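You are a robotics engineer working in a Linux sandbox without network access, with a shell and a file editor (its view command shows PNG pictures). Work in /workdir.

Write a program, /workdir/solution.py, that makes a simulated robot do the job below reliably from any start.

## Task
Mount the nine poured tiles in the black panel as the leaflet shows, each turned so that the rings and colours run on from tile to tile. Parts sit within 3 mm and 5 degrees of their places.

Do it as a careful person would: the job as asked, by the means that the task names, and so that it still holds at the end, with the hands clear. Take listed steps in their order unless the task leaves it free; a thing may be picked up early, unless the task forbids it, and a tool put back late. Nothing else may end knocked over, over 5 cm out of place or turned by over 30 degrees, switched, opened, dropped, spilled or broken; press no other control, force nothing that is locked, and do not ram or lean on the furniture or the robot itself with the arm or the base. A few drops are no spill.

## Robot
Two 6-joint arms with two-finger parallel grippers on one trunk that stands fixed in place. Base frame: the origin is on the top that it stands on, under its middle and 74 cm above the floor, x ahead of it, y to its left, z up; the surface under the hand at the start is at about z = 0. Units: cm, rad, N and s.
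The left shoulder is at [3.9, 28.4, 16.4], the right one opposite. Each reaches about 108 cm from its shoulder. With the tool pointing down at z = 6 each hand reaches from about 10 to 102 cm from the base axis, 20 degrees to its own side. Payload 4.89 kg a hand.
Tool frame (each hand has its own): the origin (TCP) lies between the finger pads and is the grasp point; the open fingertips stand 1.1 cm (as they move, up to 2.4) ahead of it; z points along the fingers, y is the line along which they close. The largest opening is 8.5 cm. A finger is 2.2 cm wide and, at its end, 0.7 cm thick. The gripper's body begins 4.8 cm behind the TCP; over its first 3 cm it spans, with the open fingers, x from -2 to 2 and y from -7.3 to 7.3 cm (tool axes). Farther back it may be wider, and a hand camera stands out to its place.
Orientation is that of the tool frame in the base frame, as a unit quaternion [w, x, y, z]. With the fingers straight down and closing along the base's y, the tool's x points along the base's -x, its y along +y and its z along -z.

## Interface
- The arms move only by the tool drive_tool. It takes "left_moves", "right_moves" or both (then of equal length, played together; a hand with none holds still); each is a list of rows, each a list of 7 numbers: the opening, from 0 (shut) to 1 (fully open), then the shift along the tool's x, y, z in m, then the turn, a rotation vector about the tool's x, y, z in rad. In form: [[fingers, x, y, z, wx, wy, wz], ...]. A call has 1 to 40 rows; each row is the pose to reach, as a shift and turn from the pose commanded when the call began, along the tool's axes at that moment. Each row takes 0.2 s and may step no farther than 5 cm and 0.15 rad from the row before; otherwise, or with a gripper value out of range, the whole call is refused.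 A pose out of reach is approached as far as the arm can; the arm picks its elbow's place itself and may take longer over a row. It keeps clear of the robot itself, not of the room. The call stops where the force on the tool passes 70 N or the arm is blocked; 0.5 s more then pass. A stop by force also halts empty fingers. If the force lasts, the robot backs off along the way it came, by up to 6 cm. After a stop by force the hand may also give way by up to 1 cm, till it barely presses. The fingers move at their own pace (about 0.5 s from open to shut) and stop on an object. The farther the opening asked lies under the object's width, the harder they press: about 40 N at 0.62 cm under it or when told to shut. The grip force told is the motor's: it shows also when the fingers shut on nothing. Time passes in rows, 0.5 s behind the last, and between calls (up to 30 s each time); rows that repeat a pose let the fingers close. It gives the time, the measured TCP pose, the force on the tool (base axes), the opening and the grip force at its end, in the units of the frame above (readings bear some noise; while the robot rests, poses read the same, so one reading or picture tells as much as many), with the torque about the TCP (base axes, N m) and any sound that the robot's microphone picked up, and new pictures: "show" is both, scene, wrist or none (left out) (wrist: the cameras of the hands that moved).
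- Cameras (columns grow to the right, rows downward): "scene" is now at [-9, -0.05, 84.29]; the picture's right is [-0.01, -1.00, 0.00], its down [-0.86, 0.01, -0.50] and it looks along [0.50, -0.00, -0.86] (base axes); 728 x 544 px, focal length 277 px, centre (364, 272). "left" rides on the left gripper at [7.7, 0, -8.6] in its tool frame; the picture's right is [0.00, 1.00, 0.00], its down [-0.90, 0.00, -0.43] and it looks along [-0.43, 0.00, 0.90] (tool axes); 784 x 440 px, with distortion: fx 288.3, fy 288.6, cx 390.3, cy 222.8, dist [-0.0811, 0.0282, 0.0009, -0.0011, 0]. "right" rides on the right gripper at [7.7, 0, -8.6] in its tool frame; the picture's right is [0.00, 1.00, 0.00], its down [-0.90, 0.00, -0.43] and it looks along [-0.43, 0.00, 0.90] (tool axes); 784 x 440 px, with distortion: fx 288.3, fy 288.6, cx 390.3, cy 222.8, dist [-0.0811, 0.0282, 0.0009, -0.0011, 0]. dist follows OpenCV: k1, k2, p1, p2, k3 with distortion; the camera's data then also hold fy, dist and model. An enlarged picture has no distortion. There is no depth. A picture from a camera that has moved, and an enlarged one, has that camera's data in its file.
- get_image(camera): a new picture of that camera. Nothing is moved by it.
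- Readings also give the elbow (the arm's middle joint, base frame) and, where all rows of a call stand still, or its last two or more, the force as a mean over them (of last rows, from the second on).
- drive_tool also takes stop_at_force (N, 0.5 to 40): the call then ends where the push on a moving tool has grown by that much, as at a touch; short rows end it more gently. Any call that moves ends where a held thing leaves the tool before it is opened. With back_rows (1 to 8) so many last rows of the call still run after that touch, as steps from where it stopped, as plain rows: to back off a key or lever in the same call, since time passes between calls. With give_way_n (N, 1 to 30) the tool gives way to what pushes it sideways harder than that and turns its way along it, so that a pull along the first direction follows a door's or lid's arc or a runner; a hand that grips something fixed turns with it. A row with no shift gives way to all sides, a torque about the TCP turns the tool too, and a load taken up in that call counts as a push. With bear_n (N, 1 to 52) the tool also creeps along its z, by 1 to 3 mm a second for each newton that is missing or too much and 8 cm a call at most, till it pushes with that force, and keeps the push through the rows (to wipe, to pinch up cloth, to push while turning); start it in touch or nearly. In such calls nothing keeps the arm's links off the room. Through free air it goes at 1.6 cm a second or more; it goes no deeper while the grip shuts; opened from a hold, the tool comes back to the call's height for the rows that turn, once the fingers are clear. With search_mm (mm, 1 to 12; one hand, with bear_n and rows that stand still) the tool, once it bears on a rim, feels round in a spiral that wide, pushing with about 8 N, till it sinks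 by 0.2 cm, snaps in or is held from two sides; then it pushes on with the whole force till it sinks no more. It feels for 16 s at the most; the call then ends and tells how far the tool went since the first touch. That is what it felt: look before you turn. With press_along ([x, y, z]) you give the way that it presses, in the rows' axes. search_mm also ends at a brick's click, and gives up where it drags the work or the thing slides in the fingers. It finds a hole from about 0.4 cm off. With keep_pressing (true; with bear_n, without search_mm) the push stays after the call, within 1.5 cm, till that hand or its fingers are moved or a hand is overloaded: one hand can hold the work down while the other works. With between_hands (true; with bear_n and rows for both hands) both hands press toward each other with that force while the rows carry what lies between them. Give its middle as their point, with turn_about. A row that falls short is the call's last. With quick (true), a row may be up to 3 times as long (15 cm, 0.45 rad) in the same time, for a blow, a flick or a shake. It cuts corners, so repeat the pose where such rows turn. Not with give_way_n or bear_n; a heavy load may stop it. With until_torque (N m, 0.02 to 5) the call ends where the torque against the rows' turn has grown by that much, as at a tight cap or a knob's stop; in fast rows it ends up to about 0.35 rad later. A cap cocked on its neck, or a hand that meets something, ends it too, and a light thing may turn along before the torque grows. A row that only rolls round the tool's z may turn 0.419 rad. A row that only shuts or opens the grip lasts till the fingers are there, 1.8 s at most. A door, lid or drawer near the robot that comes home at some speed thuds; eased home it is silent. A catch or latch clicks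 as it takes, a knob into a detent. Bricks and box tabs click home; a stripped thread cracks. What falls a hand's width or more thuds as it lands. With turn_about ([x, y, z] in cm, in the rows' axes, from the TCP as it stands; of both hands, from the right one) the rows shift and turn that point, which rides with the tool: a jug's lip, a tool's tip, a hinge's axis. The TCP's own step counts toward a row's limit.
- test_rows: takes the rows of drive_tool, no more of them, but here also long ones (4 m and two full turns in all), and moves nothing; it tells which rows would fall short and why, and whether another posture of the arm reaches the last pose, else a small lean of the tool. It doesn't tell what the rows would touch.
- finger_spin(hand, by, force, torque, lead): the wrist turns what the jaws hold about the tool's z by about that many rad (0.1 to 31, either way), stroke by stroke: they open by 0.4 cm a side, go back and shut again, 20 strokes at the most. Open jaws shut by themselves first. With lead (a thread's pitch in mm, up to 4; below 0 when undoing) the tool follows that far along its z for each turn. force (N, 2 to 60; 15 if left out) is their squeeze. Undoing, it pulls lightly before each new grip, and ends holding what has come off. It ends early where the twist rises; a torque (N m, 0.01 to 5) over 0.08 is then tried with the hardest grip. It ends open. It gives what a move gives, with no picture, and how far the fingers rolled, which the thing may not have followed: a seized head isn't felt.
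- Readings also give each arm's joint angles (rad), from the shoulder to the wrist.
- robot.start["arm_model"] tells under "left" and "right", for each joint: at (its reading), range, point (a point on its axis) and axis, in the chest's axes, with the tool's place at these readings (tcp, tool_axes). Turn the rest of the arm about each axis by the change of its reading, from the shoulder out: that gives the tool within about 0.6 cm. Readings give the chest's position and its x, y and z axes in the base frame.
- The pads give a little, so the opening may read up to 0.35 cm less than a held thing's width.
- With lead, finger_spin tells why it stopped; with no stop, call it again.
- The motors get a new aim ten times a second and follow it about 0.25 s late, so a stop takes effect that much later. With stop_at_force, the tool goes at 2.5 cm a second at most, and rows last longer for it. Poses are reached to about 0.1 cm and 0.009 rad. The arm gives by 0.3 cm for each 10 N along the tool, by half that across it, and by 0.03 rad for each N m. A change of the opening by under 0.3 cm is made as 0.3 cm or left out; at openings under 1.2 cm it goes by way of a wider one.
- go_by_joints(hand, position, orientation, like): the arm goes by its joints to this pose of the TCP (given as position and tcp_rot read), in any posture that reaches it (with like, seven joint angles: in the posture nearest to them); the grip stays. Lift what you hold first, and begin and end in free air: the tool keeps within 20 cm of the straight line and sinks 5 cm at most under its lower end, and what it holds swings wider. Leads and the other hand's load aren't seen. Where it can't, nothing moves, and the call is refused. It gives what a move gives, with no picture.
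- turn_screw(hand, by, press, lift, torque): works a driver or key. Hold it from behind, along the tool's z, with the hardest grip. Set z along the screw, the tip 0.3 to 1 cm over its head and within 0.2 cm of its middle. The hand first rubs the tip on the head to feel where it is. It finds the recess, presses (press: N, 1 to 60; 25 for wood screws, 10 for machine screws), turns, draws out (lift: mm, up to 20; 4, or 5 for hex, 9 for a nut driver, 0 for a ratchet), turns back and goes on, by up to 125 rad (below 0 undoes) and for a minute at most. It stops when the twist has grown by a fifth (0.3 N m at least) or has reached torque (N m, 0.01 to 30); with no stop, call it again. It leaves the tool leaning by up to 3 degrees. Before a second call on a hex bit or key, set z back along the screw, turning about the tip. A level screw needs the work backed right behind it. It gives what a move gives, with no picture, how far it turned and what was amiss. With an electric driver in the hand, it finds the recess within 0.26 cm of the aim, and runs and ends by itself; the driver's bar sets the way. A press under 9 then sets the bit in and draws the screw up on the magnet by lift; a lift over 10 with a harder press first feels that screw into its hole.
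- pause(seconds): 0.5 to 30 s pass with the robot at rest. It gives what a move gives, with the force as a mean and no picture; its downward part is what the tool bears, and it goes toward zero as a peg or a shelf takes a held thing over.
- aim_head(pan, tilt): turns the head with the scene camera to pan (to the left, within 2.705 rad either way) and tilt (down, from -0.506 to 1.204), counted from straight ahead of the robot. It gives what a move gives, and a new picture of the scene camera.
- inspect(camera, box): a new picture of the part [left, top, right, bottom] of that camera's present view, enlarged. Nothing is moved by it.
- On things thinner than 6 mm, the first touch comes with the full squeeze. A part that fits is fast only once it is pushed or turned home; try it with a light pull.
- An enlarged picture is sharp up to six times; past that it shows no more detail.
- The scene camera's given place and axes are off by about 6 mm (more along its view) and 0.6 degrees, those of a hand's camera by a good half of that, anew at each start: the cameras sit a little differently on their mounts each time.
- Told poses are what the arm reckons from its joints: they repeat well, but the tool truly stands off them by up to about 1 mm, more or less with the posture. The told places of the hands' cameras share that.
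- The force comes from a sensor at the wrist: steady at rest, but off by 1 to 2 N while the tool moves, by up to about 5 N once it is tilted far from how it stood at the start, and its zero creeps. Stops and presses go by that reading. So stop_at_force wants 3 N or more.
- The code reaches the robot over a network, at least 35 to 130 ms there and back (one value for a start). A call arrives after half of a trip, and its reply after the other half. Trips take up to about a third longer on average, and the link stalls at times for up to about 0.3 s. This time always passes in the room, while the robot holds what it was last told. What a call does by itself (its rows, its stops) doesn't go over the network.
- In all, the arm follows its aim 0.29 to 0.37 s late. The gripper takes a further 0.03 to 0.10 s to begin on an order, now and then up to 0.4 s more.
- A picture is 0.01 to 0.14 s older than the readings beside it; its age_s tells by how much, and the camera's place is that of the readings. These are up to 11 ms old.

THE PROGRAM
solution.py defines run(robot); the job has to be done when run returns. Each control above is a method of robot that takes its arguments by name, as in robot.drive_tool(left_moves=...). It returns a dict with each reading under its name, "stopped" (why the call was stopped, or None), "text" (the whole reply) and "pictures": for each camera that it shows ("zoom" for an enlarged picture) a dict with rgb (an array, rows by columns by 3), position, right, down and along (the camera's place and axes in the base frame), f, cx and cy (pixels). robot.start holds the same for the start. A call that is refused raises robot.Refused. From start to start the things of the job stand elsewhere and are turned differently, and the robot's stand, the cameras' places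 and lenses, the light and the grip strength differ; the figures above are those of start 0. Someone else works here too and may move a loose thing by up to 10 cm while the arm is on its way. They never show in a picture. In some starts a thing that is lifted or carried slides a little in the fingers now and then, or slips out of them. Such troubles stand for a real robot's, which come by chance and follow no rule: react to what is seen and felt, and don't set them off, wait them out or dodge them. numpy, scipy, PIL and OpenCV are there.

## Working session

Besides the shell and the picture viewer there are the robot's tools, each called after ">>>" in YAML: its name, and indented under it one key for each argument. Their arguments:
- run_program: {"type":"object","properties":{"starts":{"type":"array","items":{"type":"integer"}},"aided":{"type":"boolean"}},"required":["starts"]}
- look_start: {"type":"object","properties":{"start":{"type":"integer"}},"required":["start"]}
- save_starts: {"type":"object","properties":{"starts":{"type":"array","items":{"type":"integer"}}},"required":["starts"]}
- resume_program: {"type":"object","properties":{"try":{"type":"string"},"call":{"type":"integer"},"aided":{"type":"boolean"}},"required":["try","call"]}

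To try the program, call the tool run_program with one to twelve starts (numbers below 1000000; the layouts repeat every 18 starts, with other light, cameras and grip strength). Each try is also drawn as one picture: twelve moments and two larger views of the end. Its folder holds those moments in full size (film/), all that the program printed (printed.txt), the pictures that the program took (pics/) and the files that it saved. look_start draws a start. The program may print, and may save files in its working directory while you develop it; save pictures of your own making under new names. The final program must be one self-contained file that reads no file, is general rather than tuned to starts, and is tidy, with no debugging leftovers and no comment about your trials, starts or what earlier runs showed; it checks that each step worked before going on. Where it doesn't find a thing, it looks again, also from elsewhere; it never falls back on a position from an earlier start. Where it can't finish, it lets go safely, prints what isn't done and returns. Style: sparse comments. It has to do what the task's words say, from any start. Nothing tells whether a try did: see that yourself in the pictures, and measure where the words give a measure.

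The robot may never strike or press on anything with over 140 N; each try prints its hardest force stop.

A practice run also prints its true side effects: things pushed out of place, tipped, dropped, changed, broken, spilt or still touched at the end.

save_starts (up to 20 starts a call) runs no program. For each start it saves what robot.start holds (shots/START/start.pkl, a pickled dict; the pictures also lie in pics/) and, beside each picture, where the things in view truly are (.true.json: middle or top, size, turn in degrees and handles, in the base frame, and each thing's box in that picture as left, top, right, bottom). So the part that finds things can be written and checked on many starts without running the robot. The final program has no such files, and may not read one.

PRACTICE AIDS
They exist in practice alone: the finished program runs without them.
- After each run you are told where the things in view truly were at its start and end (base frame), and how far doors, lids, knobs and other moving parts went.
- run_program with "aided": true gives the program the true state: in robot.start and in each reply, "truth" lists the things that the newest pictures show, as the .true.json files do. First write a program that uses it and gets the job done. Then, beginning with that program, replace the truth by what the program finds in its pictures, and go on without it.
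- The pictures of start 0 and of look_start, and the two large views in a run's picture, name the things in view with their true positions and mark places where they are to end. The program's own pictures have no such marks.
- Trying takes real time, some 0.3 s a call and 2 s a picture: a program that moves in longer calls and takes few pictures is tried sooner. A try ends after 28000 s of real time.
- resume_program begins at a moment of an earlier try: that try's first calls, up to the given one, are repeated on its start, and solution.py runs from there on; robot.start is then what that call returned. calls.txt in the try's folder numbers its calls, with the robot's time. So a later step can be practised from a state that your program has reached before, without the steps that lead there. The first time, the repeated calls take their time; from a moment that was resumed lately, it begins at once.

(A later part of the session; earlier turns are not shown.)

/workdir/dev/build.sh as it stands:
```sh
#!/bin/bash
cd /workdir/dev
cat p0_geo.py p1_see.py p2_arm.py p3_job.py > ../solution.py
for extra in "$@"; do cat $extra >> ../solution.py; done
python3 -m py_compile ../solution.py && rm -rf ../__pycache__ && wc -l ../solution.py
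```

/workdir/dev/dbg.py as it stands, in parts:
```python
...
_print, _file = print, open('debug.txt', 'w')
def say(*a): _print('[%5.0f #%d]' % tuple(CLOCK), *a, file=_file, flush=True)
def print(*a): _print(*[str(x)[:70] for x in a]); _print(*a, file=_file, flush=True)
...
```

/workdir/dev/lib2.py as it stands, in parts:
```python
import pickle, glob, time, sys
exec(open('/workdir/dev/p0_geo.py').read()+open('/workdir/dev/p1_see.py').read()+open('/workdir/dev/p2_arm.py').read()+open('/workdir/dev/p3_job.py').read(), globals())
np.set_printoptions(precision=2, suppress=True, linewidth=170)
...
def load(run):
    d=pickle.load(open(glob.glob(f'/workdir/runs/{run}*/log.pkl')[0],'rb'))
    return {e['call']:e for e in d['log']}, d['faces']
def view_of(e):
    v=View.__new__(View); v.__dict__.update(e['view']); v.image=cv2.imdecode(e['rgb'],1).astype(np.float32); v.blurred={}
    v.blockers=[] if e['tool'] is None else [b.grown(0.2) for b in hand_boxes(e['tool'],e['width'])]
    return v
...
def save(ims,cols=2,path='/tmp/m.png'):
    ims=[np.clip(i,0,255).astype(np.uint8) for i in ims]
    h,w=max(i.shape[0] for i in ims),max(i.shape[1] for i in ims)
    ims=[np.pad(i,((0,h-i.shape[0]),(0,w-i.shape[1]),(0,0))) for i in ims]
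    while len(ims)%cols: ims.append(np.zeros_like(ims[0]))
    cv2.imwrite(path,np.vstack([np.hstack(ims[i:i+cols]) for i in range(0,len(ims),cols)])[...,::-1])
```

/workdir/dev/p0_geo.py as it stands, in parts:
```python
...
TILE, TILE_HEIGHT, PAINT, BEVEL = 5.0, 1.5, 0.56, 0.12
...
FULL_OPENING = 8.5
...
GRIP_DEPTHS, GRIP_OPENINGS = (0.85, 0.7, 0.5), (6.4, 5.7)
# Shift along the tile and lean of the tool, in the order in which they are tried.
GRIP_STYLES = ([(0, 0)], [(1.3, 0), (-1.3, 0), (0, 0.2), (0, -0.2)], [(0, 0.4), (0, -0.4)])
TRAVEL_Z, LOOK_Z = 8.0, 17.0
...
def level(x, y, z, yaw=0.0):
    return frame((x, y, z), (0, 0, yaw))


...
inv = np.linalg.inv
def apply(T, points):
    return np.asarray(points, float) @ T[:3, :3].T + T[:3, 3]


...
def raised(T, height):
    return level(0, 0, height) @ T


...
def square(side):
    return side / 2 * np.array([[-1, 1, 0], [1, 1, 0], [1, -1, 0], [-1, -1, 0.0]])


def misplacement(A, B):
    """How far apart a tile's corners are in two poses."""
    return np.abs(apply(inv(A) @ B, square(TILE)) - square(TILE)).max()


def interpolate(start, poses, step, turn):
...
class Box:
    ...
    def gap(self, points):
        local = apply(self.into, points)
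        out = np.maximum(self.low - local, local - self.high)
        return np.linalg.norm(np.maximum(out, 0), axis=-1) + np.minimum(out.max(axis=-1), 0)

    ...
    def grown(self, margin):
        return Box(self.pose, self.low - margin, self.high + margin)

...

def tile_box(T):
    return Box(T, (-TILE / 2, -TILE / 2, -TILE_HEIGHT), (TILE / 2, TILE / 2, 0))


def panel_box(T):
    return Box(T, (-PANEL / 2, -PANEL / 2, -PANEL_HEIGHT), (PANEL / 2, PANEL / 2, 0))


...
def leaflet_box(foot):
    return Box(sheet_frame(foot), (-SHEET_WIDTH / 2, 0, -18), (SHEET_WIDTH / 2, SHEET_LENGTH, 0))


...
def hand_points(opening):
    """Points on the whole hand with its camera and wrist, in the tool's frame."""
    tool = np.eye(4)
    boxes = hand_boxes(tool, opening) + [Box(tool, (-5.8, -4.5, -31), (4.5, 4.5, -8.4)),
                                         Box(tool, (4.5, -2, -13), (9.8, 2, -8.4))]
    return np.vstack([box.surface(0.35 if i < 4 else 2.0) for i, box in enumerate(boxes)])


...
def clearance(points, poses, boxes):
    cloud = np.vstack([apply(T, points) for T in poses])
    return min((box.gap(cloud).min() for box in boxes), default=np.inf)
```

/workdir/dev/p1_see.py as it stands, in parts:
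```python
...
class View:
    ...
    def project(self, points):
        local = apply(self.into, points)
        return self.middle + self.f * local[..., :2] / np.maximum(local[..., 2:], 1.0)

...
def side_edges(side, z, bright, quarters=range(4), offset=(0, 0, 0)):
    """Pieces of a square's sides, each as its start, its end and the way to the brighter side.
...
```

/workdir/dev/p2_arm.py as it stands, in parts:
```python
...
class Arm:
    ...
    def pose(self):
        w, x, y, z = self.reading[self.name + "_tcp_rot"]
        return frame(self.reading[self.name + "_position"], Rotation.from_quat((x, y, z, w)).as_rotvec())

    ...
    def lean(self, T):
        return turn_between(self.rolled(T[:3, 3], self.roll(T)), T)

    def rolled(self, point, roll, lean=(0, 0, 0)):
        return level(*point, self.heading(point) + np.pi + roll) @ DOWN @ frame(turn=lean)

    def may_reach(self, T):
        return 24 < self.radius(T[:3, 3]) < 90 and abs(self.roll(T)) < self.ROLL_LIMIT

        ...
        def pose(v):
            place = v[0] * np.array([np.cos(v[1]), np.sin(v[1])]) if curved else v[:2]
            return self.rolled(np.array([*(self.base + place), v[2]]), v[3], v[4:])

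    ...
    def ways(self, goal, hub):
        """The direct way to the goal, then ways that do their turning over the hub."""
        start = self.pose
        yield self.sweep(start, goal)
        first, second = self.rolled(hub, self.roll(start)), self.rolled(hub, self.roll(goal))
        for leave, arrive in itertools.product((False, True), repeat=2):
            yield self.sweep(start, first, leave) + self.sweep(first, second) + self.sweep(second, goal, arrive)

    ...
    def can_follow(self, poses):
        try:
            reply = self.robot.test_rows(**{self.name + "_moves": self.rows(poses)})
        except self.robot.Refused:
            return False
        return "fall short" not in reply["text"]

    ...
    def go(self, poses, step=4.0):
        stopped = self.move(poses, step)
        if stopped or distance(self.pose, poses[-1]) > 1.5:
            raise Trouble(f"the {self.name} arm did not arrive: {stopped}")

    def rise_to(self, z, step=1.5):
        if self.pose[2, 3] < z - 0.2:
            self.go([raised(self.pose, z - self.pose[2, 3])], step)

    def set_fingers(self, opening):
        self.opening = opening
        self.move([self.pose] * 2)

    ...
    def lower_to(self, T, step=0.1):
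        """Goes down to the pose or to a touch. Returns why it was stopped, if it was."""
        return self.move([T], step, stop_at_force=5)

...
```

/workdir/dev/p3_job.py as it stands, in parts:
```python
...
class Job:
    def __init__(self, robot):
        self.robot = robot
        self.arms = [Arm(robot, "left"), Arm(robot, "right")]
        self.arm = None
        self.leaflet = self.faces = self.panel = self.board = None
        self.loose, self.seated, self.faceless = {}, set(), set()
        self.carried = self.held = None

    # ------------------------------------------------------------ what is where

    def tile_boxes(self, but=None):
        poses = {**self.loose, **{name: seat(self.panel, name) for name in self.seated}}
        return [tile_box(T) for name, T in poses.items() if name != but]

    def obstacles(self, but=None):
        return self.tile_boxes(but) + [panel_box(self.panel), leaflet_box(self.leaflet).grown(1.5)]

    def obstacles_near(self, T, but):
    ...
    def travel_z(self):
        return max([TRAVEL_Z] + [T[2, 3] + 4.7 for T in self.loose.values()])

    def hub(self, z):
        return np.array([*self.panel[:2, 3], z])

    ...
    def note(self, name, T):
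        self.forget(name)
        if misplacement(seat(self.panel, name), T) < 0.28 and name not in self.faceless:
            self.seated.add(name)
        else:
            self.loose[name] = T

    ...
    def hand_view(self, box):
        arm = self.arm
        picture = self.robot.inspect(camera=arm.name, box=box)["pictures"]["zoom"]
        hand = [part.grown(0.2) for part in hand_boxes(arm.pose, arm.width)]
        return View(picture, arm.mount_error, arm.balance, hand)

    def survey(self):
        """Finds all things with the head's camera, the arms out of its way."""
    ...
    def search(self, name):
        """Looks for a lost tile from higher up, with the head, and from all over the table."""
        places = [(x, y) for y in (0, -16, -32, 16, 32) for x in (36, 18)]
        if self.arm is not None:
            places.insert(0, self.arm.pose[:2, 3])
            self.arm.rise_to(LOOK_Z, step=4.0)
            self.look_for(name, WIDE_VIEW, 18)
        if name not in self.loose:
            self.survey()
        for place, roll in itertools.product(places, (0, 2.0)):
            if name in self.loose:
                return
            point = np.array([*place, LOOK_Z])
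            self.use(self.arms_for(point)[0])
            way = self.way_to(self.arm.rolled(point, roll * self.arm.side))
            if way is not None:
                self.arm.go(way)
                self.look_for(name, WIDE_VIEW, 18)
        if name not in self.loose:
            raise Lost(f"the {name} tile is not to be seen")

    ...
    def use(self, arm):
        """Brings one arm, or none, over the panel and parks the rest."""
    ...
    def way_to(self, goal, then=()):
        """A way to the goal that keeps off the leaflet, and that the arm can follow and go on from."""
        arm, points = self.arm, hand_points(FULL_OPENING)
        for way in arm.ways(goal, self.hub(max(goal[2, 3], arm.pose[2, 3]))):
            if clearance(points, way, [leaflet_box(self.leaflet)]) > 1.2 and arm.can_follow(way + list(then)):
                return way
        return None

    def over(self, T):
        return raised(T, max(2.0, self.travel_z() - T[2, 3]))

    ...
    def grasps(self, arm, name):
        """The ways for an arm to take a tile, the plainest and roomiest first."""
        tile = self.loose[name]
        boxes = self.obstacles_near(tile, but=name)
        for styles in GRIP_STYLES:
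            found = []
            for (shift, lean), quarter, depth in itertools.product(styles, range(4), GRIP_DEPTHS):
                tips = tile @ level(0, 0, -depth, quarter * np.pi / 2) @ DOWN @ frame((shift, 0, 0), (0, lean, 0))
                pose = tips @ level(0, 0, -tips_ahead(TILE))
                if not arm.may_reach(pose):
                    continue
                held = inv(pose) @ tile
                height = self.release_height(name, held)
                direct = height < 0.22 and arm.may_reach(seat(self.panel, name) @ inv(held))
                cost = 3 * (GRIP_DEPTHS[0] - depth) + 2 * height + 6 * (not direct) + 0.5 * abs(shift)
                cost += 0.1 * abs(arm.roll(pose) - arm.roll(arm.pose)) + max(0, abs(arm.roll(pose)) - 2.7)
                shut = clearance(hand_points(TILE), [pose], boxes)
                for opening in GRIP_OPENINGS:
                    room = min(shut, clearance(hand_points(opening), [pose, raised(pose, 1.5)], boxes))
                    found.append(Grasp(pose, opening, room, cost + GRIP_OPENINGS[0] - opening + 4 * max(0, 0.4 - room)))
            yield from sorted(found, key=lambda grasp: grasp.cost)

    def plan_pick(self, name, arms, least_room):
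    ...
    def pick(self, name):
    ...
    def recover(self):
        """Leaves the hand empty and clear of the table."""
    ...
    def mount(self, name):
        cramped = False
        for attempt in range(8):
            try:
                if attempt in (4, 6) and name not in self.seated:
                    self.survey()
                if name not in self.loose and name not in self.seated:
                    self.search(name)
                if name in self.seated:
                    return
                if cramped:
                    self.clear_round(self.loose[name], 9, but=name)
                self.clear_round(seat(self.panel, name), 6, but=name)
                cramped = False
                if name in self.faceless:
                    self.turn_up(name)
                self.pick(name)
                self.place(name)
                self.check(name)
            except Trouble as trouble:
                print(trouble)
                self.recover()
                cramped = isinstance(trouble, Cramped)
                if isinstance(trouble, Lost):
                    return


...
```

View /tmp/m.png

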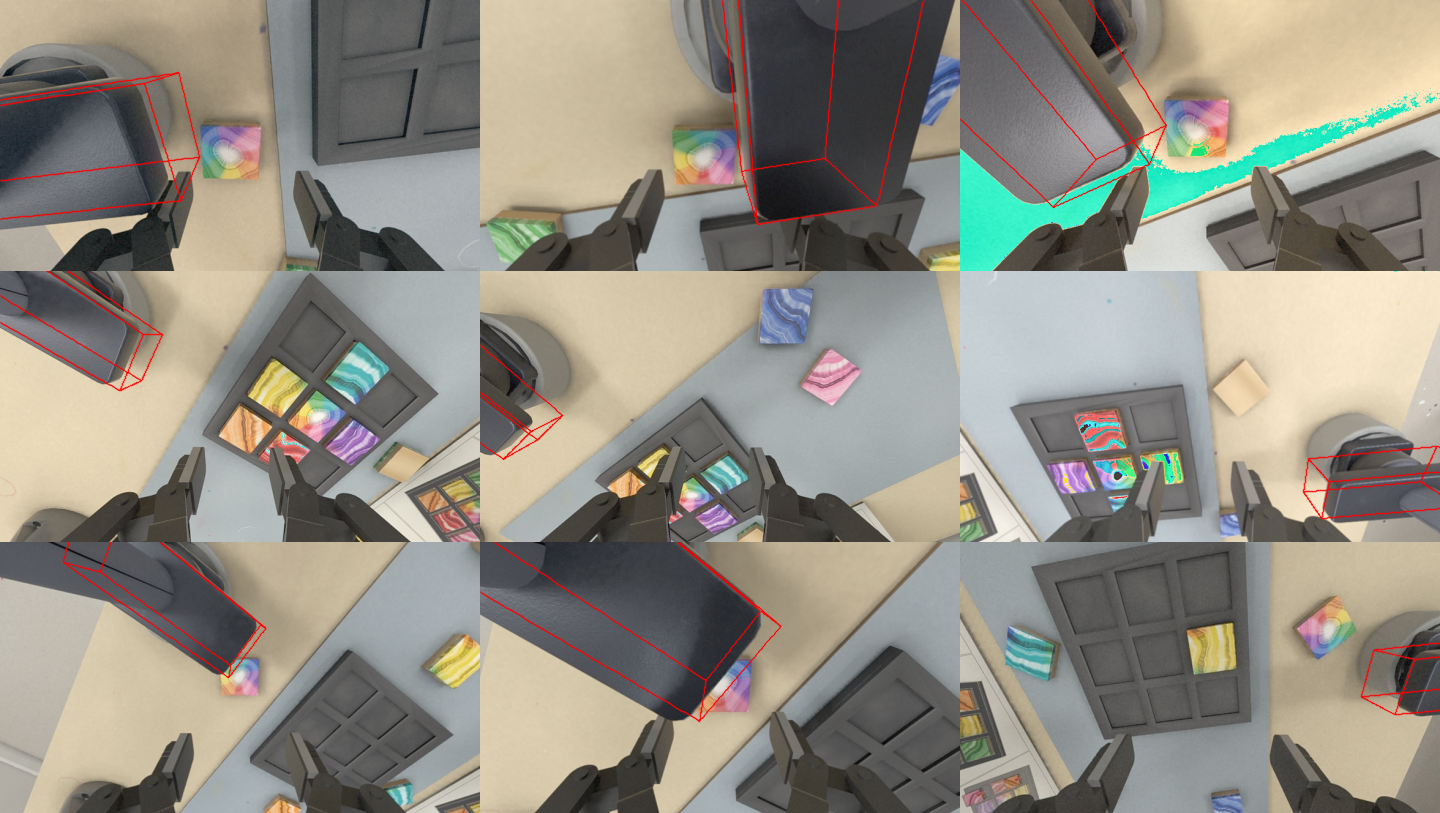

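```bash
cd /workdir/dev; cat > t32.py <<'E'
from lib2 import *
views=[('020_start11',29),('020_start119',33),('020_start124',27),('021_start200',281),('021_start200',328),('021_start201',222),('023_start204',33),('023_start204',31),('023_start204',199)]
V=[view_of(load(r)[0][c]) for r,c in views]
def tri(obs):
    f=least_squares(lambda p:np.concatenate([V[i].project(p)*480/V[i].image.shape[1]-np.array(u) for i,u in obs]),(6,0,10.))
    print(f.x,np.abs(f.fun).max())
tri([(0,(137,86)),(1,(283,224)),(2,(180,155)),(3,(127,52)),(6,(262,84)),(7,(288,74))])
tri([(2,(88,210)),(3,(108,115)),(6,(222,136)),(7,(203,188))])
# round foot: outline points on its lower rim / upper rim
for i,us in ((5,[(349,172),(400,141),(372,147)]),(4,[(90,95),(70,55),(20,41)]),(8,[(398,115),(420,66),(460,50)]),(0,[(60,43),(130,60),(170,110)]),(1,[(191,20),(215,75)])):
    v=V[i]
    for u in us:
        px=np.array(u)*v.image.shape[1]/480; d=inv(v.into)[:3,:3]@np.array([*(px-v.middle)/v.f,1])
        print(i,[ (v.eye+d*(z-v.eye[2])/d[2])[:2] for z in (0,2.5)])
E
python3 t32.py; cat > t33.py <<'E'
from lib2 import *
ims=[]
for r,c in (('021_start200',328),('021_start201',222),('023_start204',199),('023_start204',276)):
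    v=view_of(load(r)[0][c]); p=v.project(np.array([0,0,5.])); x,y=np.clip(p-150,0,v.size-300).astype(int)
    ims.append(cv2.resize(255*(v.image[y:y+300,x:x+300]/255)**.5,None,fx=1.2,fy=1.2))
save(ims,4)
E
python3 t33.py
```

```text
[7.84 1.45 8.21] 65.3837027223932
[ 7.65 -2.7  10.31] 8.599079418282656
5 [array([ 4.75, -0.89]), array([ 6.19, -2.45])]
5 [array([-1.48, -4.94]), array([ 0.58, -6.09])]
5 [array([ 2.11, -4.5 ]), array([ 3.81, -5.7 ])]
4 [array([3.37, 3.68]), array([4.21, 5.32])]
4 [array([-0.72,  5.69]), array([0.51, 7.13])]
4 [array([-4.98,  2.41]), array([-3.34,  4.17])]
8 [array([ 4.67, -0.16]), array([ 6.63, -0.92])]
8 [array([ 3.45, -5.77]), array([ 5.53, -5.98])]
8 [array([-0.59, -6.96]), array([ 1.89, -7.05])]
0 [array([-2.46,  5.67]), array([-0.42,  5.28])]
0 [array([2.52, 3.73]), array([3.83, 3.62])]
0 [array([ 4.57, -0.64]), array([ 5.58, -0.11])]
1 [array([-0.93, -5.54]), array([-0.61, -5.23])]
1 [array([ 2.85, -4.6 ]), array([ 2.59, -4.43])]
```

View /tmp/m.png

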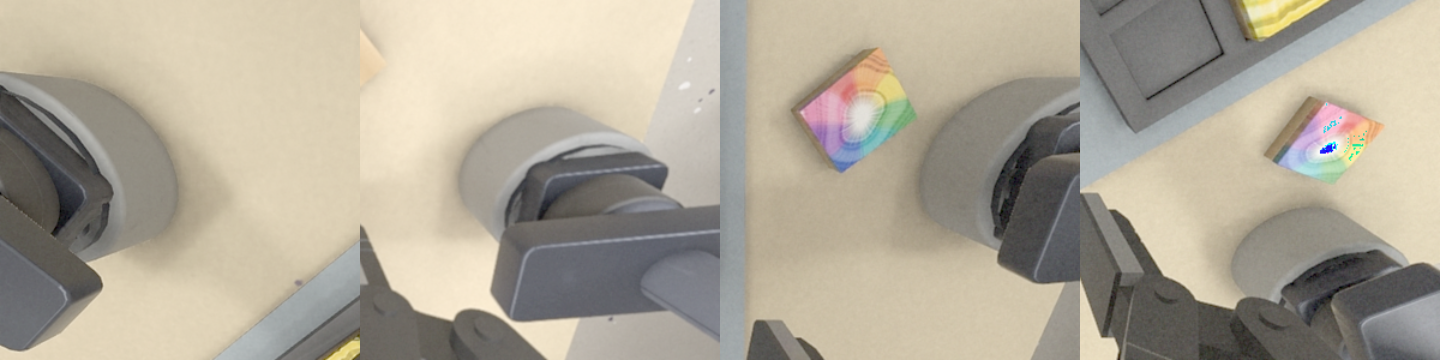

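```bash
cd /workdir; grep -h "no way" runs/0[12]*/debug.txt | sed 's/.*no way: //; s/[0-9.]\+/N/g' | sort | uniq -c | sort -rn | head -5 | cut -c1-200; cd dev; python3 t31.py "[((-9,-2.8,7),(7.7,2.8,10.5)),((-7,-5.8,0),(4.9,5.8,6)),((-6,-2.3,10.5),(-0.5,2.3,40))]"
```

```text
     28 right hand would fall short: row N, N (row N: the arm would meet the other arm; short by N cm and N rad;
     18 left hand would fall short: row N (row N: the arm would meet the robot's body; short by N cm and N rad; no
     12 left hand would fall short: row N (row N: the arm would meet the robot's body; short by N cm and N rad; 
     10 right hand would fall short: row N, N (row N: the arm would meet the other arm; short by N cm and N rad; n
     10 right hand would fall short: row N, N (row N: the arm would meet the other arm; short by N cm and N r
```

View /tmp/m.png

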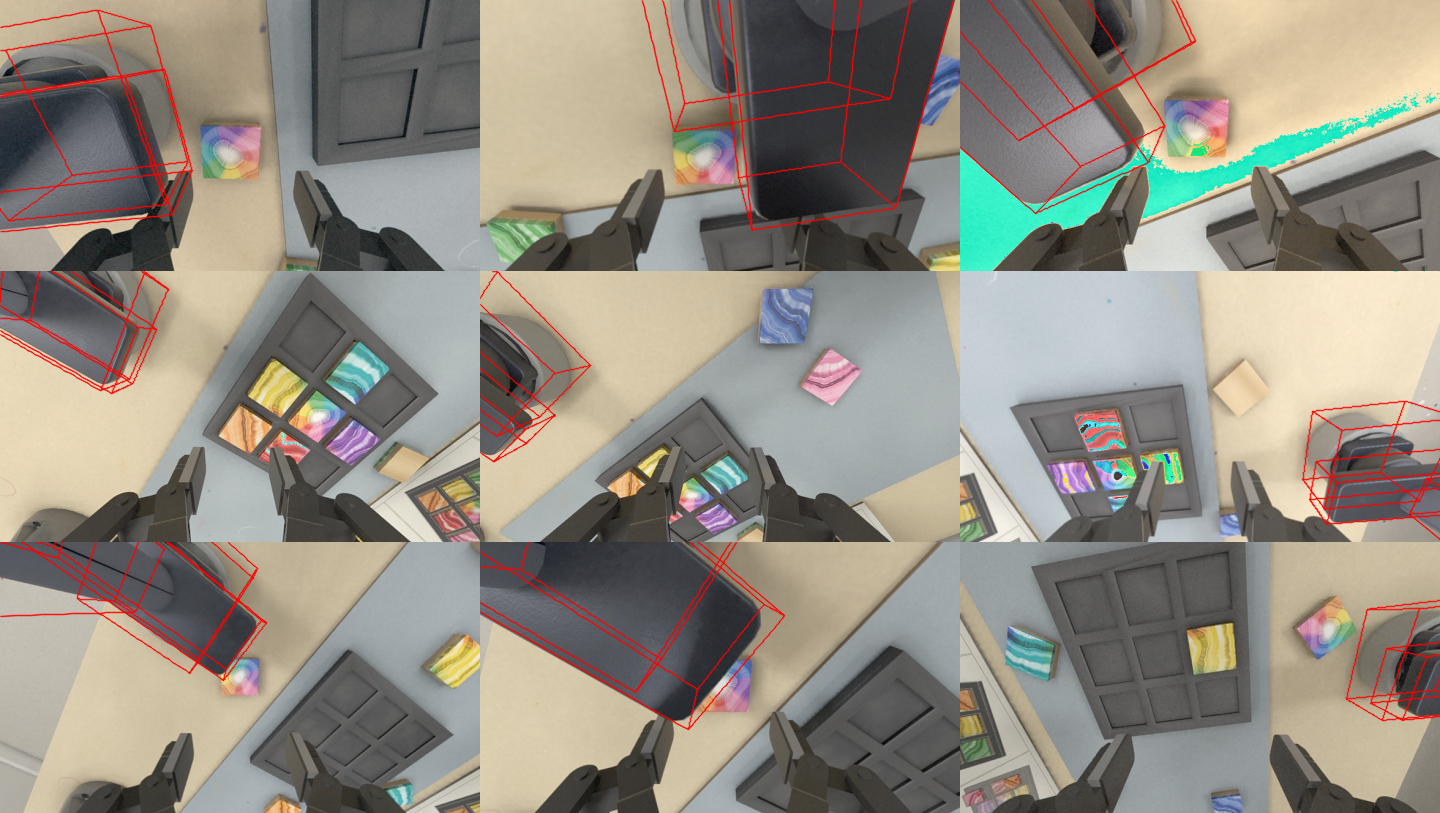

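```bash
cd /workdir/dev; python3 - <<'E'
s=open('p0_geo.py').read()
s=s.replace('''def tile_box(T):''','''# The post of the robot's head: its foot, the bar on that, and the column.
POST = [Box(np.eye(4), (-7, -5.8, 0), (4.9, 5.8, 6)), Box(np.eye(4), (-9, -2.8, 6), (7.7, 2.8, 10.5)),
        Box(np.eye(4), (-9, -2.3, 10.5), (-0.5, 2.3, 60))]


def tile_box(T):''')
open('p0_geo.py','w').write(s)
s=open('p3_job.py').read()
def rep(a,b):
    global s
    assert s.count(a)==1,a
    s=s.replace(a,b)
rep('''        self.carried = self.held = None
''','''        self.carried = self.held = None
        self.blind = []
''')
rep('''    def obstacles(self, but=None):
        return self.tile_boxes(but) + [panel_box(self.panel), leaflet_box(self.leaflet).grown(1.5)]
''','''    def tall_things(self):
        return [leaflet_box(self.leaflet).grown(1.2)] + [part.grown(0.5) for part in POST]

    def obstacles(self, but=None):
        return self.tile_boxes(but) + [panel_box(self.panel)] + [box.grown(0.3) for box in self.tall_things()]
''')
rep('''        return View(picture, arm.mount_error, arm.balance, hand)''','''        return View(picture, arm.mount_error, arm.balance, hand + POST)''')
rep('''        """A way to the goal that keeps off the leaflet, and that the arm can follow and go on from."""
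        arm, points = self.arm, hand_points(FULL_OPENING)
        for way in arm.ways(goal, self.hub(max(goal[2, 3], arm.pose[2, 3]))):
            if clearance(points, way, [leaflet_box(self.leaflet)]) > 1.2 and arm.can_follow(way + list(then)):
                return way
''','''        """A way to the goal that keeps off the leaflet and the post, and that the arm can follow and go on from."""
        arm = self.arm
        points = hand_points(max(arm.opening, GRIP_OPENINGS[0]))
        for way in arm.ways(goal, self.hub(max(goal[2, 3], arm.pose[2, 3]))):
            clear = clearance(points, interpolate(arm.pose, way, 3.0, 0.3), self.tall_things()) > 0
            if clear and arm.can_follow(way + list(then)):
                return way
''')
rep('''                if not arm.may_reach(pose):
                    continue
''','''                if not arm.may_reach(pose) or any(misplacement(self.over(pose), T) < 2 for T in self.blind):
                    continue
''')
rep('''            if name not in self.loose:
                break
            self.note(name''','''            if name not in self.loose:
                self.blind.append(self.arm.pose)
                break
            self.note(name''')
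rep('''        cramped = False
        for attempt''','''        cramped, self.blind = False, []
        for attempt''')
open('p3_job.py','w').write(s)
E
cat > t34.py <<'E'
from lib2 import *
seen=set()
for d in sorted(glob.glob('/workdir/runs/0*/log.pkl')):
    run=d.split('/')[-2]; st=int(run.split('start')[1].split('_')[0])
    if st in seen or run[:3] in('021',): continue
    try: L,F=load(run)
    except Exception: continue
    seen.add(st); prev={}; held=set()
    for c,e in L.items():
        for n,t in e['truth'].items():
            if 'poured' not in t['name']: continue
            p=np.array(t['centre'])
            if p[2]>2.3: held.add(n)
            if n in prev and n not in held and np.linalg.norm(p-prev[n])>1 and not(run[:3]=='023' and c>60): print(st,st%18,n,c,prev[n][:2],'->',p,t['tilt'],end='; ')
            prev[n]=p
print(len(seen))
E
python3 t34.py
```

```text
0 0 yellow 63 [30.1 16.2] -> [33.8 17.4  1.4] 0; 8 8 white 36 [12.7 27.2] -> [ 8.7 22.2  0.8] 0; 8 8 white 60 [ 8.5 22.1] -> [13.3 20.7  0.8] 0; 15 15 white 34 [13.4 16.6] -> [10.8 16.9  0.8] 0; 15 15 yellow 88 [31.3 32.5] -> [30.8 31.1  1.4] 0; 13 13 red 87 [44.9 21.8] -> [44.8 29.   1.4] 0; 14 14 white 37 [ 24.4 -14.5] -> [ 25.3 -11.4   1.4] 0; 17 17 purple 96 [ 28.1 -22.2] -> [ 22.7 -19.9   1.4] 0; 119 11 purple 84 [ 32.7 -27.1] -> [ 32.9 -21.2   1.4] 0; 119 11 purple 87 [ 32.9 -21.2] -> [ 40.5 -26.9   1.4] 0; 153 9 green 159 [ 27.7 -23.7] -> [ 27.2 -15.2   1.4] 0; 204 6 white 28 [  9.2 -12.7] -> [10.4 -4.1  0.8] 0; 26
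```

```bash
cd /workdir/dev; cat > t35.py <<'E'
import json,glob,numpy as np,collections
P={}
for d in glob.glob('/workdir/shots/*'):
    n=int(d.split('/')[-1])
    for f in glob.glob(d+'/pics/*.true.json'):
        t=json.load(open(f)); t=t if isinstance(t,list) else t.get('things',t)
        for x in t:
            if 'poured' in x['name']: P[(n%18,x['name'].split()[0])]=x['centre'][:2]
A=np.array(list(P.values())); print(len(A),A.min(0),A.max(0))
for name,c in (('post',(0,0)),('leftfoot',(6,42)),('rightfoot',(6,-42))):
    d=np.linalg.norm(A-c,axis=1); print(name,[(list(P)[i],A[i].tolist(),round(d[i],1)) for i in np.argsort(d)[:5]])
print([(list(P)[i],A[i].tolist()) for i in np.argsort(-A[:,0])[:4]])
json.dump(A.tolist(),open('places.json','w'))
E
python3 t35.py
```

```text
161 [  1.9 -39.3] [49. 43.]
post [((11, 'white'), [9.4, -4.9], np.float64(10.6)), ((16, 'white'), [10.7, 2.9], np.float64(11.1)), ((1, 'blue'), [11.5, 1.5], np.float64(11.6)), ((10, 'white'), [11.9, -0.4], np.float64(11.9)), ((13, 'white'), [11.1, -6.5], np.float64(12.9))]
leftfoot [((15, 'blue'), [20.6, 39.6], np.float64(14.8)), ((12, 'blue'), [20.2, 37.8], np.float64(14.8)), ((8, 'white'), [12.7, 27.2], np.float64(16.2)), ((2, 'blue'), [15.0, 27.3], np.float64(17.2)), ((13, 'blue'), [23.1, 37.9], np.float64(17.6))]
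rightfoot [((0, 'green'), [16.0, -30.2], np.float64(15.5)), ((4, 'green'), [17.9, -30.3], np.float64(16.7)), ((17, 'white'), [17.5, -28.4], np.float64(17.8)), ((6, 'green'), [27.0, -37.9], np.float64(21.4)), ((11, 'green'), [15.0, -22.1], np.float64(21.8))]
[((3, 'purple'), [49.0, -8.6]), ((16, 'orange'), [48.1, 12.5]), ((5, 'teal'), [47.7, 13.1]), ((8, 'teal'), [47.7, 1.5])]
```

```bash
cd /workdir/dev; cat > probe.py <<'E'

# ======== planning probe (development only)
LIMIT = 20000
def _run(robot):
    job = Job(robot); job.survey(); res = {}
    ring = lambda c, rs, angs: [(round(c[0] + r * np.cos(np.radians(a)), 1), round(c[1] + r * np.sin(np.radians(a)), 1)) for r in rs for a in angs]
    places = ring((0, 0), (9, 10.5, 12), (-100, -75, -50, -25, 0, 35, 60)) + ring((6, 42), (12.5, 15), (-100, -60, -20, 20)) + ring((6, -42), (12.5, 15), (100, 60, 20, -20))
    places += [tuple(apply(job.leaflet, (s, -d, 0))[:2].round(1)) for s in (-18, 0, 18) for d in (3.7, 5.5)] + [(59, 35), (57, -35), (30, 53), (30, -49), (-5, 22), (-5, -22)]
    for arm in job.arms:
        job.use(arm)
        for p in places:
            for yaw in (0, 30, 60):
                if res.get((p, yaw), '-')[0] != '-': continue
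                job.loose = {'centre': level(*p, 1.5, np.radians(yaw))}
                try:
                    g, way = Job.plan_pick(job, 'centre', [arm], 0.03); res[p, yaw] = '%s%.0f' % (arm.name[0].upper(), g.cost) + '/' * (np.linalg.norm(arm.lean(g.pose)) > .1)
                except Trouble: res[p, yaw] = '-'
    _print(' | '.join('%g,%g: %s' % (*p, ' '.join(res[p, y] for y in (0, 30, 60))) for p in places))
E
./build.sh dbg.py probe.py
```

```text
1403 ../solution.py
```

>>> run_program:
  starts: [11]
  aided: true

```text
start 11: the program crashed; ended at 57 s after 26 calls; force stops 0; side effects: none; picture: runs/024_start11/film.png
truly, at the start (base frame, cm): mounting panel middle [27.1, 4.0, 1.5], turned -90.0 degrees; blue poured tile middle [6.4, 12.5, 0.8], turned 70.0 degrees; purple poured tile middle [32.7, -27.1, 1.4], turned 99.0 degrees; pink poured tile middle [33.0, 28.8, 1.4], turned -32.0 degrees; teal poured tile middle [42.7, -15.3, 1.4], turned -60.0 degrees; white poured tile middle [9.4, -4.9, 0.8], turned -9.0 degrees; red poured tile middle [37.6, 21.0, 1.4], turned -87.0 degrees; green poured tile middle [15.0, -22.1, 1.4], turned 74.0 degrees; yellow poured tile middle [28.6, 21.0, 1.4], turned 93.0 degrees; orange poured tile middle [42.7, -6.5, 1.4], turned -132.0 degrees; leaflet middle [57.8, 4.0, 13.3], turned -90.0 degrees
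truly, at the end (base frame, cm): mounting panel middle [27.1, 4.0, 1.5], turned -90.0 degrees; blue poured tile middle [6.4, 12.5, 0.8], turned 70.0 degrees; purple poured tile middle [32.7, -27.1, 1.4], turned 99.0 degrees; pink poured tile middle [33.0, 28.8, 1.4], turned -32.0 degrees; teal poured tile middle [42.7, -15.3, 1.4], turned -60.0 degrees; white poured tile middle [9.4, -4.9, 0.8], turned -9.0 degrees; red poured tile middle [37.6, 21.0, 1.4], turned -87.0 degrees; green poured tile middle [15.0, -22.1, 1.4], turned 74.0 degrees; yellow poured tile middle [28.6, 21.0, 1.4], turned 93.0 degrees; orange poured tile middle [42.7, -6.5, 1.4], turned -132.0 degrees; tile work board middle [30.3, 4.0, 0.3], turned -90.0 degrees; leaflet middle [57.8, 4.0, 13.3], turned -90.0 degrees; teal mailer front wall middle [-5.3, -82.0, 0.2], turned to 0.0 degrees (shut 90.0, open 0.0); teal mailer left front ear middle [-5.2, -71.0, 0.2], turned to -0.0 degrees (shut 90.0, open 0.0)
truly, parts that move: teal mailer tuck flap turns from 90 (shut) to 0 (open) degrees: -0 at the start, -0 to -0 on the way, -0 at the end; teal mailer lid turns from 90 (shut) to 0 (open) degrees: -0 at the start, -0 to -0 on the way, -0 at the end; teal mailer left lid wing turns from 90 (shut) to 0 (open) degrees: 0 at the start, 0 to 0 on the way, 0 at the end; teal mailer right lid wing turns from 90 (shut) to 0 (open) degrees: 0 at the start, 0 to 0 on the way, 0 at the end; teal mailer front wall turns from 90 (shut) to 0 (open) degrees: 0 at the start, 0 to 0 on the way, 0 at the end; teal mailer left front ear turns from 90 (shut) to 0 (open) degrees: -0 at the start, -0 to -0 on the way, -0 at the end
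Traceback (most recent call last):
  File "solution.py", line 1382, in run
    try: _run(_Robot(robot))
         ~~~~^^^^^^^^^^^^^^^
  File "solution.py", line 1401, in _run
    g, way = Job.plan_pick(job, 'centre', [arm], 0.03); res[p, yaw] = '%s%.0f' % (arm.name[0].upper(), g.cost) + '/' * (np.linalg.norm(arm.lean(g.pose)) > .1)
                                                                                                                 ~~~~^~~~~~~~~~~~~~~~~~~~~~~~~~~~~~~~~~~~~~~~~
TypeError: can't multiply sequence by non-int of type 'numpy.bool'
```

```bash
cd /workdir/dev; sed -i "s#'/' \* (np.linalg.norm(arm.lean(g.pose)) > .1)#'/' * int(np.linalg.norm(arm.lean(g.pose)) > .1)#" probe.py; ./build.sh dbg.py probe.py
```

```text
1403 ../solution.py
```

>>> run_program:
  starts: [1]
  aided: true

```text
start 1: the program ran to its end; ended at 316 s after 2175 calls; force stops 0; side effects: none; picture: runs/025_start1/film.png
truly, at the start (base frame, cm): mounting panel middle [27.1, -6.0, 1.5], turned -90.0 degrees; blue poured tile middle [11.5, 1.5, 1.1], turned -28.0 degrees; purple poured tile middle [32.8, -39.3, 1.4], turned -15.0 degrees; pink poured tile middle [26.5, 23.9, 1.4], turned -10.0 degrees; teal poured tile middle [41.5, -27.0, 1.4], turned 40.0 degrees; white poured tile middle [1.9, -16.3, 0.8], turned -11.0 degrees; red poured tile middle [42.2, 11.4, 1.4], turned 155.0 degrees; green poured tile middle [19.4, -24.4, 1.4], turned -65.0 degrees; yellow poured tile middle [28.6, 11.0, 1.4], turned 93.0 degrees; orange poured tile middle [27.8, -24.4, 1.4], turned 8.0 degrees; leaflet middle [57.8, -6.0, 13.3], turned -90.0 degrees; tile work board middle [30.4, -6.0, 0.3], turned -90.0 degrees
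truly, at the end (base frame, cm): mounting panel middle [27.1, -6.0, 1.5], turned -90.0 degrees; blue poured tile middle [11.5, 1.5, 1.1], turned -28.0 degrees; purple poured tile middle [32.8, -39.3, 1.4], turned -15.0 degrees; pink poured tile middle [26.5, 23.9, 1.4], turned -10.0 degrees; teal poured tile middle [41.5, -27.0, 1.4], turned 40.0 degrees; white poured tile middle [1.9, -16.3, 0.8], turned -11.0 degrees; red poured tile middle [42.2, 11.4, 1.4], turned 155.0 degrees; green poured tile middle [19.4, -24.4, 1.4], turned -65.0 degrees; yellow poured tile middle [28.6, 11.0, 1.4], turned 93.0 degrees; orange poured tile middle [27.8, -24.4, 1.4], turned 8.0 degrees; tile work board middle [30.4, -6.0, 0.3], turned -90.0 degrees; leaflet middle [57.8, -6.0, 13.3], turned -90.0 degrees
truly, parts that move: teal mailer tuck flap turns from 90 (shut) to 0 (open) degrees: -0 at the start, -0 to -0 on the way, -0 at the end; teal mailer left lid wing turns from 90 (shut) to 0 (open) degrees: 0 at the start, 0 to 0 on the way, 0 at the end; teal mailer lid turns from 90 (shut) to 0 (open) degrees: -0 at the start, -0 to -0 on the way, -0 at the end; teal mailer left front ear turns from 90 (shut) to 0 (open) degrees: -0 at the start, -0 to -0 on the way, -0 at the end; teal mailer left back ear turns from 90 (shut) to 0 (open) degrees: 0 at the start, 0 to 0 on the way, 0 at the end; teal mailer back wall turns from 90 (shut) to 0 (open) degrees: -0 at the start, -0 to -0 on the way, -0 at the end
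-1.6,-8.9: L1/ - - | 2.3,-8.7: L1/ R3 - | 5.8,-6.9: L3 L3 - | 8.2,-3.8: - - - | 9,0: L1/ - - | 7.4,5.2: - L1/ - | 4.5,7.8: L2/ - L2 | -1.8,-10.3: L1/ L1/ L1/ | 2.7,-10.1: L1/ L1/ L1/ | 6.7,-8: L2 L3 L1/ | 9.5,-4.4: L0/ L3 L0/ | 10.5,0: L0/ L2/ L2/ | 8.6,6: - L0/ L3 | 5.3,9.1: L2 L3 L2 | -2.1,-11.8: L1/ L1/ L1/ | 3.1,-11.6: L1/ L0/ L1/ | 7.7,-9.2: L2 L2 L2 | 10.9,-5.1: L2 L2 L2 | 12,0: L2 L0/ L0/ | 9.8,6.9: L0/ L2 L2 | 6,10.4: L0 L1 L2 | 3.8,29.7: R0/ R1/ R1/ | 12.3,31.2: R0/ R0/ R0/ | 17.7,37.7: R0/ - R0/ | 17.7,46.3: - - - | 3.4,27.2: R0 R0 R0 | 13.5,29: R0 R0 R0 | 20.1,36.9: R0 R0 R0 | 20.1,47.1: - - R1/ | 3.8,-29.7: L1/ L0/ L1/ | 12.3,-31.2: L1/ L1/ L1/ | 17.7,-37.7: L1/ L1/ - | 17.7,-46.3: - - - | 3.4,-27.2: L0 L0 L0 | 13.5,-29: L0 L0 L0 | 20.1,-36.9: L0 L0 L0 | 20.1,-47.1: - L1/ - | 43.9,10.9: L0 L1 L1 | 42.1,10.9: L0 L0 L0 | 44.2,-7.1: L0 L1 L1 | 42.4,-7.1: L0 L0 L0 | 44.5,-25.1: L0 L1 L1 | 42.7,-25.1: L0 L0 L0 | 59,35: L0 L0 L0 | 57,-35: - - - | 30,53: L0 L0 L0 | 30,-49: R0/ R0/ R0/ | -5,22: R0 R0 R0 | -5,-22: L0 L0 L0
```

```bash
cd /workdir/dev; python3 - <<'E'
s=open('p3_job.py').read()
s=s.replace("return [leaflet_box(self.leaflet).grown(1.2)] + [part.grown(0.5) for part in POST]","return [leaflet_box(self.leaflet).grown(1.2), *POST]")
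open('p3_job.py','w').write(s)
s=open('p0_geo.py').read()
s=s.replace("[(0, 0.4), (0, -0.4)])","[(0, 0.4), (0, -0.4)], [(0, 0.65), (0, -0.65)])")
open('p0_geo.py','w').write(s)
s=open('probe.py').read()
a=s.index("    places = ring"); b=s.index("    for arm in job.arms")
s=s[:a]+'''    places = ring((0, 0), (9, 10.5), (-75, -50, -25, 0, 35)) + ring((6, 42), (12.5, 15, 18, 21), (-20, 0, 20)) + [(48, -33), (50, -31), (47, -30), (50, 20), (52, 24)]
'''+s[b:]
s=s.replace("'/' * int(np.linalg.norm(arm.lean(g.pose)) > .1)","'/' * int(np.linalg.norm(arm.lean(g.pose)) / .19)")
open('probe.py','w').write(s)
E
./build.sh dbg.py probe.py; grep -h "no way" ../runs/025*/debug.txt | sed 's/.*no way: //; s/[0-9.]\+/N/g; s/row N\(, N\)*/R/; s/; short.*//' | sort | uniq -c | sort -rn | head -6 | cut -c1-200
```

```text
1402 ../solution.py
    789 left hand would fall short: R (row N: the arm would meet the other arm
    604 right hand would fall short: R (row N: the arm would meet the other arm
    331 left hand would fall short: R (row N: the arm would meet the robot's body
    278 right hand would fall short: R (row N: the arm would meet the robot's body
      8 right hand would fall short: R (row N: the arm is stretched
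      1 left hand would fall short: R (row N: the arm is stretched
```

>>> run_program:
  starts: [1]
  aided: true

```text
start 1: the program ran to its end; ended at 216 s after 1218 calls; force stops 0; side effects: none; picture: runs/026_start1/film.png
truly, at the start (base frame, cm): mounting panel middle [27.1, -6.0, 1.5], turned -90.0 degrees; blue poured tile middle [11.5, 1.5, 1.1], turned -28.0 degrees; purple poured tile middle [32.8, -39.3, 1.4], turned -15.0 degrees; pink poured tile middle [26.5, 23.9, 1.4], turned -10.0 degrees; teal poured tile middle [41.5, -27.0, 1.4], turned 40.0 degrees; white poured tile middle [1.9, -16.3, 0.8], turned -11.0 degrees; red poured tile middle [42.2, 11.4, 1.4], turned 155.0 degrees; green poured tile middle [19.4, -24.4, 1.4], turned -65.0 degrees; yellow poured tile middle [28.6, 11.0, 1.4], turned 93.0 degrees; orange poured tile middle [27.8, -24.4, 1.4], turned 8.0 degrees; leaflet middle [57.8, -6.0, 13.3], turned -90.0 degrees; tile work board middle [30.4, -6.0, 0.3], turned -90.0 degrees
truly, at the end (base frame, cm): mounting panel middle [27.1, -6.0, 1.5], turned -90.0 degrees; blue poured tile middle [11.5, 1.5, 1.1], turned -28.0 degrees; purple poured tile middle [32.8, -39.3, 1.4], turned -15.0 degrees; pink poured tile middle [26.5, 23.9, 1.4], turned -10.0 degrees; teal poured tile middle [41.5, -27.0, 1.4], turned 40.0 degrees; white poured tile middle [1.9, -16.3, 0.8], turned -11.0 degrees; red poured tile middle [42.2, 11.4, 1.4], turned 155.0 degrees; green poured tile middle [19.4, -24.4, 1.4], turned -65.0 degrees; yellow poured tile middle [28.6, 11.0, 1.4], turned 93.0 degrees; orange poured tile middle [27.8, -24.4, 1.4], turned 8.0 degrees; tile work board middle [30.4, -6.0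, 0.3], turned -90.0 degrees; leaflet middle [57.8, -6.0, 13.3], turned -90.0 degrees
truly, parts that move: teal mailer tuck flap turns from 90 (shut) to 0 (open) degrees: -0 at the start, -0 to -0 on the way, -0 at the end; teal mailer left lid wing turns from 90 (shut) to 0 (open) degrees: 0 at the start, 0 to 0 on the way, 0 at the end; teal mailer lid turns from 90 (shut) to 0 (open) degrees: -0 at the start, -0 to -0 on the way, -0 at the end; teal mailer left front ear turns from 90 (shut) to 0 (open) degrees: -0 at the start, -0 to -0 on the way, -0 at the end; teal mailer left back ear turns from 90 (shut) to 0 (open) degrees: 0 at the start, 0 to 0 on the way, 0 at the end; teal mailer back wall turns from 90 (shut) to 0 (open) degrees: -0 at the start, -0 to -0 on the way, -0 at the end
2.3,-8.7: L1// L8/// L8/// | 5.8,-6.9: L1 L1 L7/// | 8.2,-3.8: L7/// - L2/ | 9,0: L0/ L7/// L7/// | 7.4,5.2: - L1/ L1 | 2.7,-10.1: L1// L0/ L1// | 6.7,-8: L0 L1 L2 | 9.5,-4.4: L0/ L1 L1 | 10.5,0: L1 L1 L1 | 8.6,6: L1// L1 L0 | 17.7,37.7: R0/ - R0/ | 18.5,42: R1// - R1// | 17.7,46.3: - - - | 20.1,36.9: R0 R0 R0 | 21,42: R0 R0/ R0 | 20.1,47.1: - - R1// | 22.9,35.8: R0 R0 R0 | 24,42: R0 R0 R0 | 22.9,48.2: - - - | 25.7,34.8: R0 R0 R0 | 27,42: R0 R0 R0 | 25.7,49.2: - - - | 48,-33: L1 L1 L0/ | 50,-31: - - - | 47,-30: L2 L1 L0/ | 50,20: L1/ L1/ L1/ | 52,24: L0 L0 L0
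```

```bash
cd /workdir/dev; sed -i 's/return 24 < self.radius(T\[:3, 3\]) < 90 and/return 20 < self.radius(T[:3, 3]) < 99 and/' p2_arm.py; grep -n "20 < self" p2_arm.py
cat > shove.py <<'E'

# ======== stand-in for the other worker (development only): each tile is first moved by up to 10 cm
LIMIT = 1200
_MOVED, _mount = set(), Job.mount
def _shove_mount(self, name):
    if name not in _MOVED and name in self.loose:
        _MOVED.add(name)
        rng = np.random.default_rng(int(abs(self.robot.start['left_position'][0]) * 100) + len(_MOVED))
        old = self.loose[name]
        try:
            self.pick(name); arm = self.arm; start = arm.pose
            c = []
            for _ in range(300):
                a, r = rng.uniform(0, 6.3), rng.uniform(4, 10); S = level(r * np.cos(a), r * np.sin(a), 0); T = S @ old; p = T[:2, 3]
                rim = apply(T, np.vstack([side_edges(TILE, -.8, (0, 0, 0))[:, 0], square(TILE) + (0, 0, -.8)]))
                g = min(b.gap(rim).min() for b in self.tile_boxes() + [panel_box(self.panel), leaflet_box(self.leaflet)])
                own = min(np.linalg.norm(p) - 10, *(np.linalg.norm(p - x.base) - 13 for x in self.arms))
                if g > .3 and own > 0 and p[0] > -4: c.append((min(g, own / 2) + rng.uniform(0, 2.5), S))
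            for _, S in sorted(c, key=lambda x: x[0])[:40]:
                goal = S @ start; low = raised(goal, 2.8 - goal[2, 3])
                if not arm.may_reach(goal) or clearance(hand_points(5.4), [raised(low, .7)], self.obstacles()) < 0.02: continue
                way = self.way_to(goal, [low])
                if way is not None: arm.go(way, step=3.0); break
            arm.lower_to(raised(arm.pose, 2.3 - arm.pose[2, 3])); arm.set_fingers(5.4); arm.rise_to(self.travel_z())
            say('SHOVED', name, old[:2, 3], '->', (arm.pose @ self.held)[:2, 3])
            way = self.way_to(arm.rolled(self.hub(TRAVEL_Z), 0))
            if way is not None: arm.go(way)
            self.loose[name] = old
        except Trouble as t:
            print('SHOVE FAILED', t); self.recover()
    _mount(self, name)
Job.mount = _shove_mount
E
./build.sh dbg.py shove.py
```

```text
60:        return 20 < self.radius(T[:3, 3]) < 99 and abs(self.roll(T)) < self.ROLL_LIMIT
1417 ../solution.py
```

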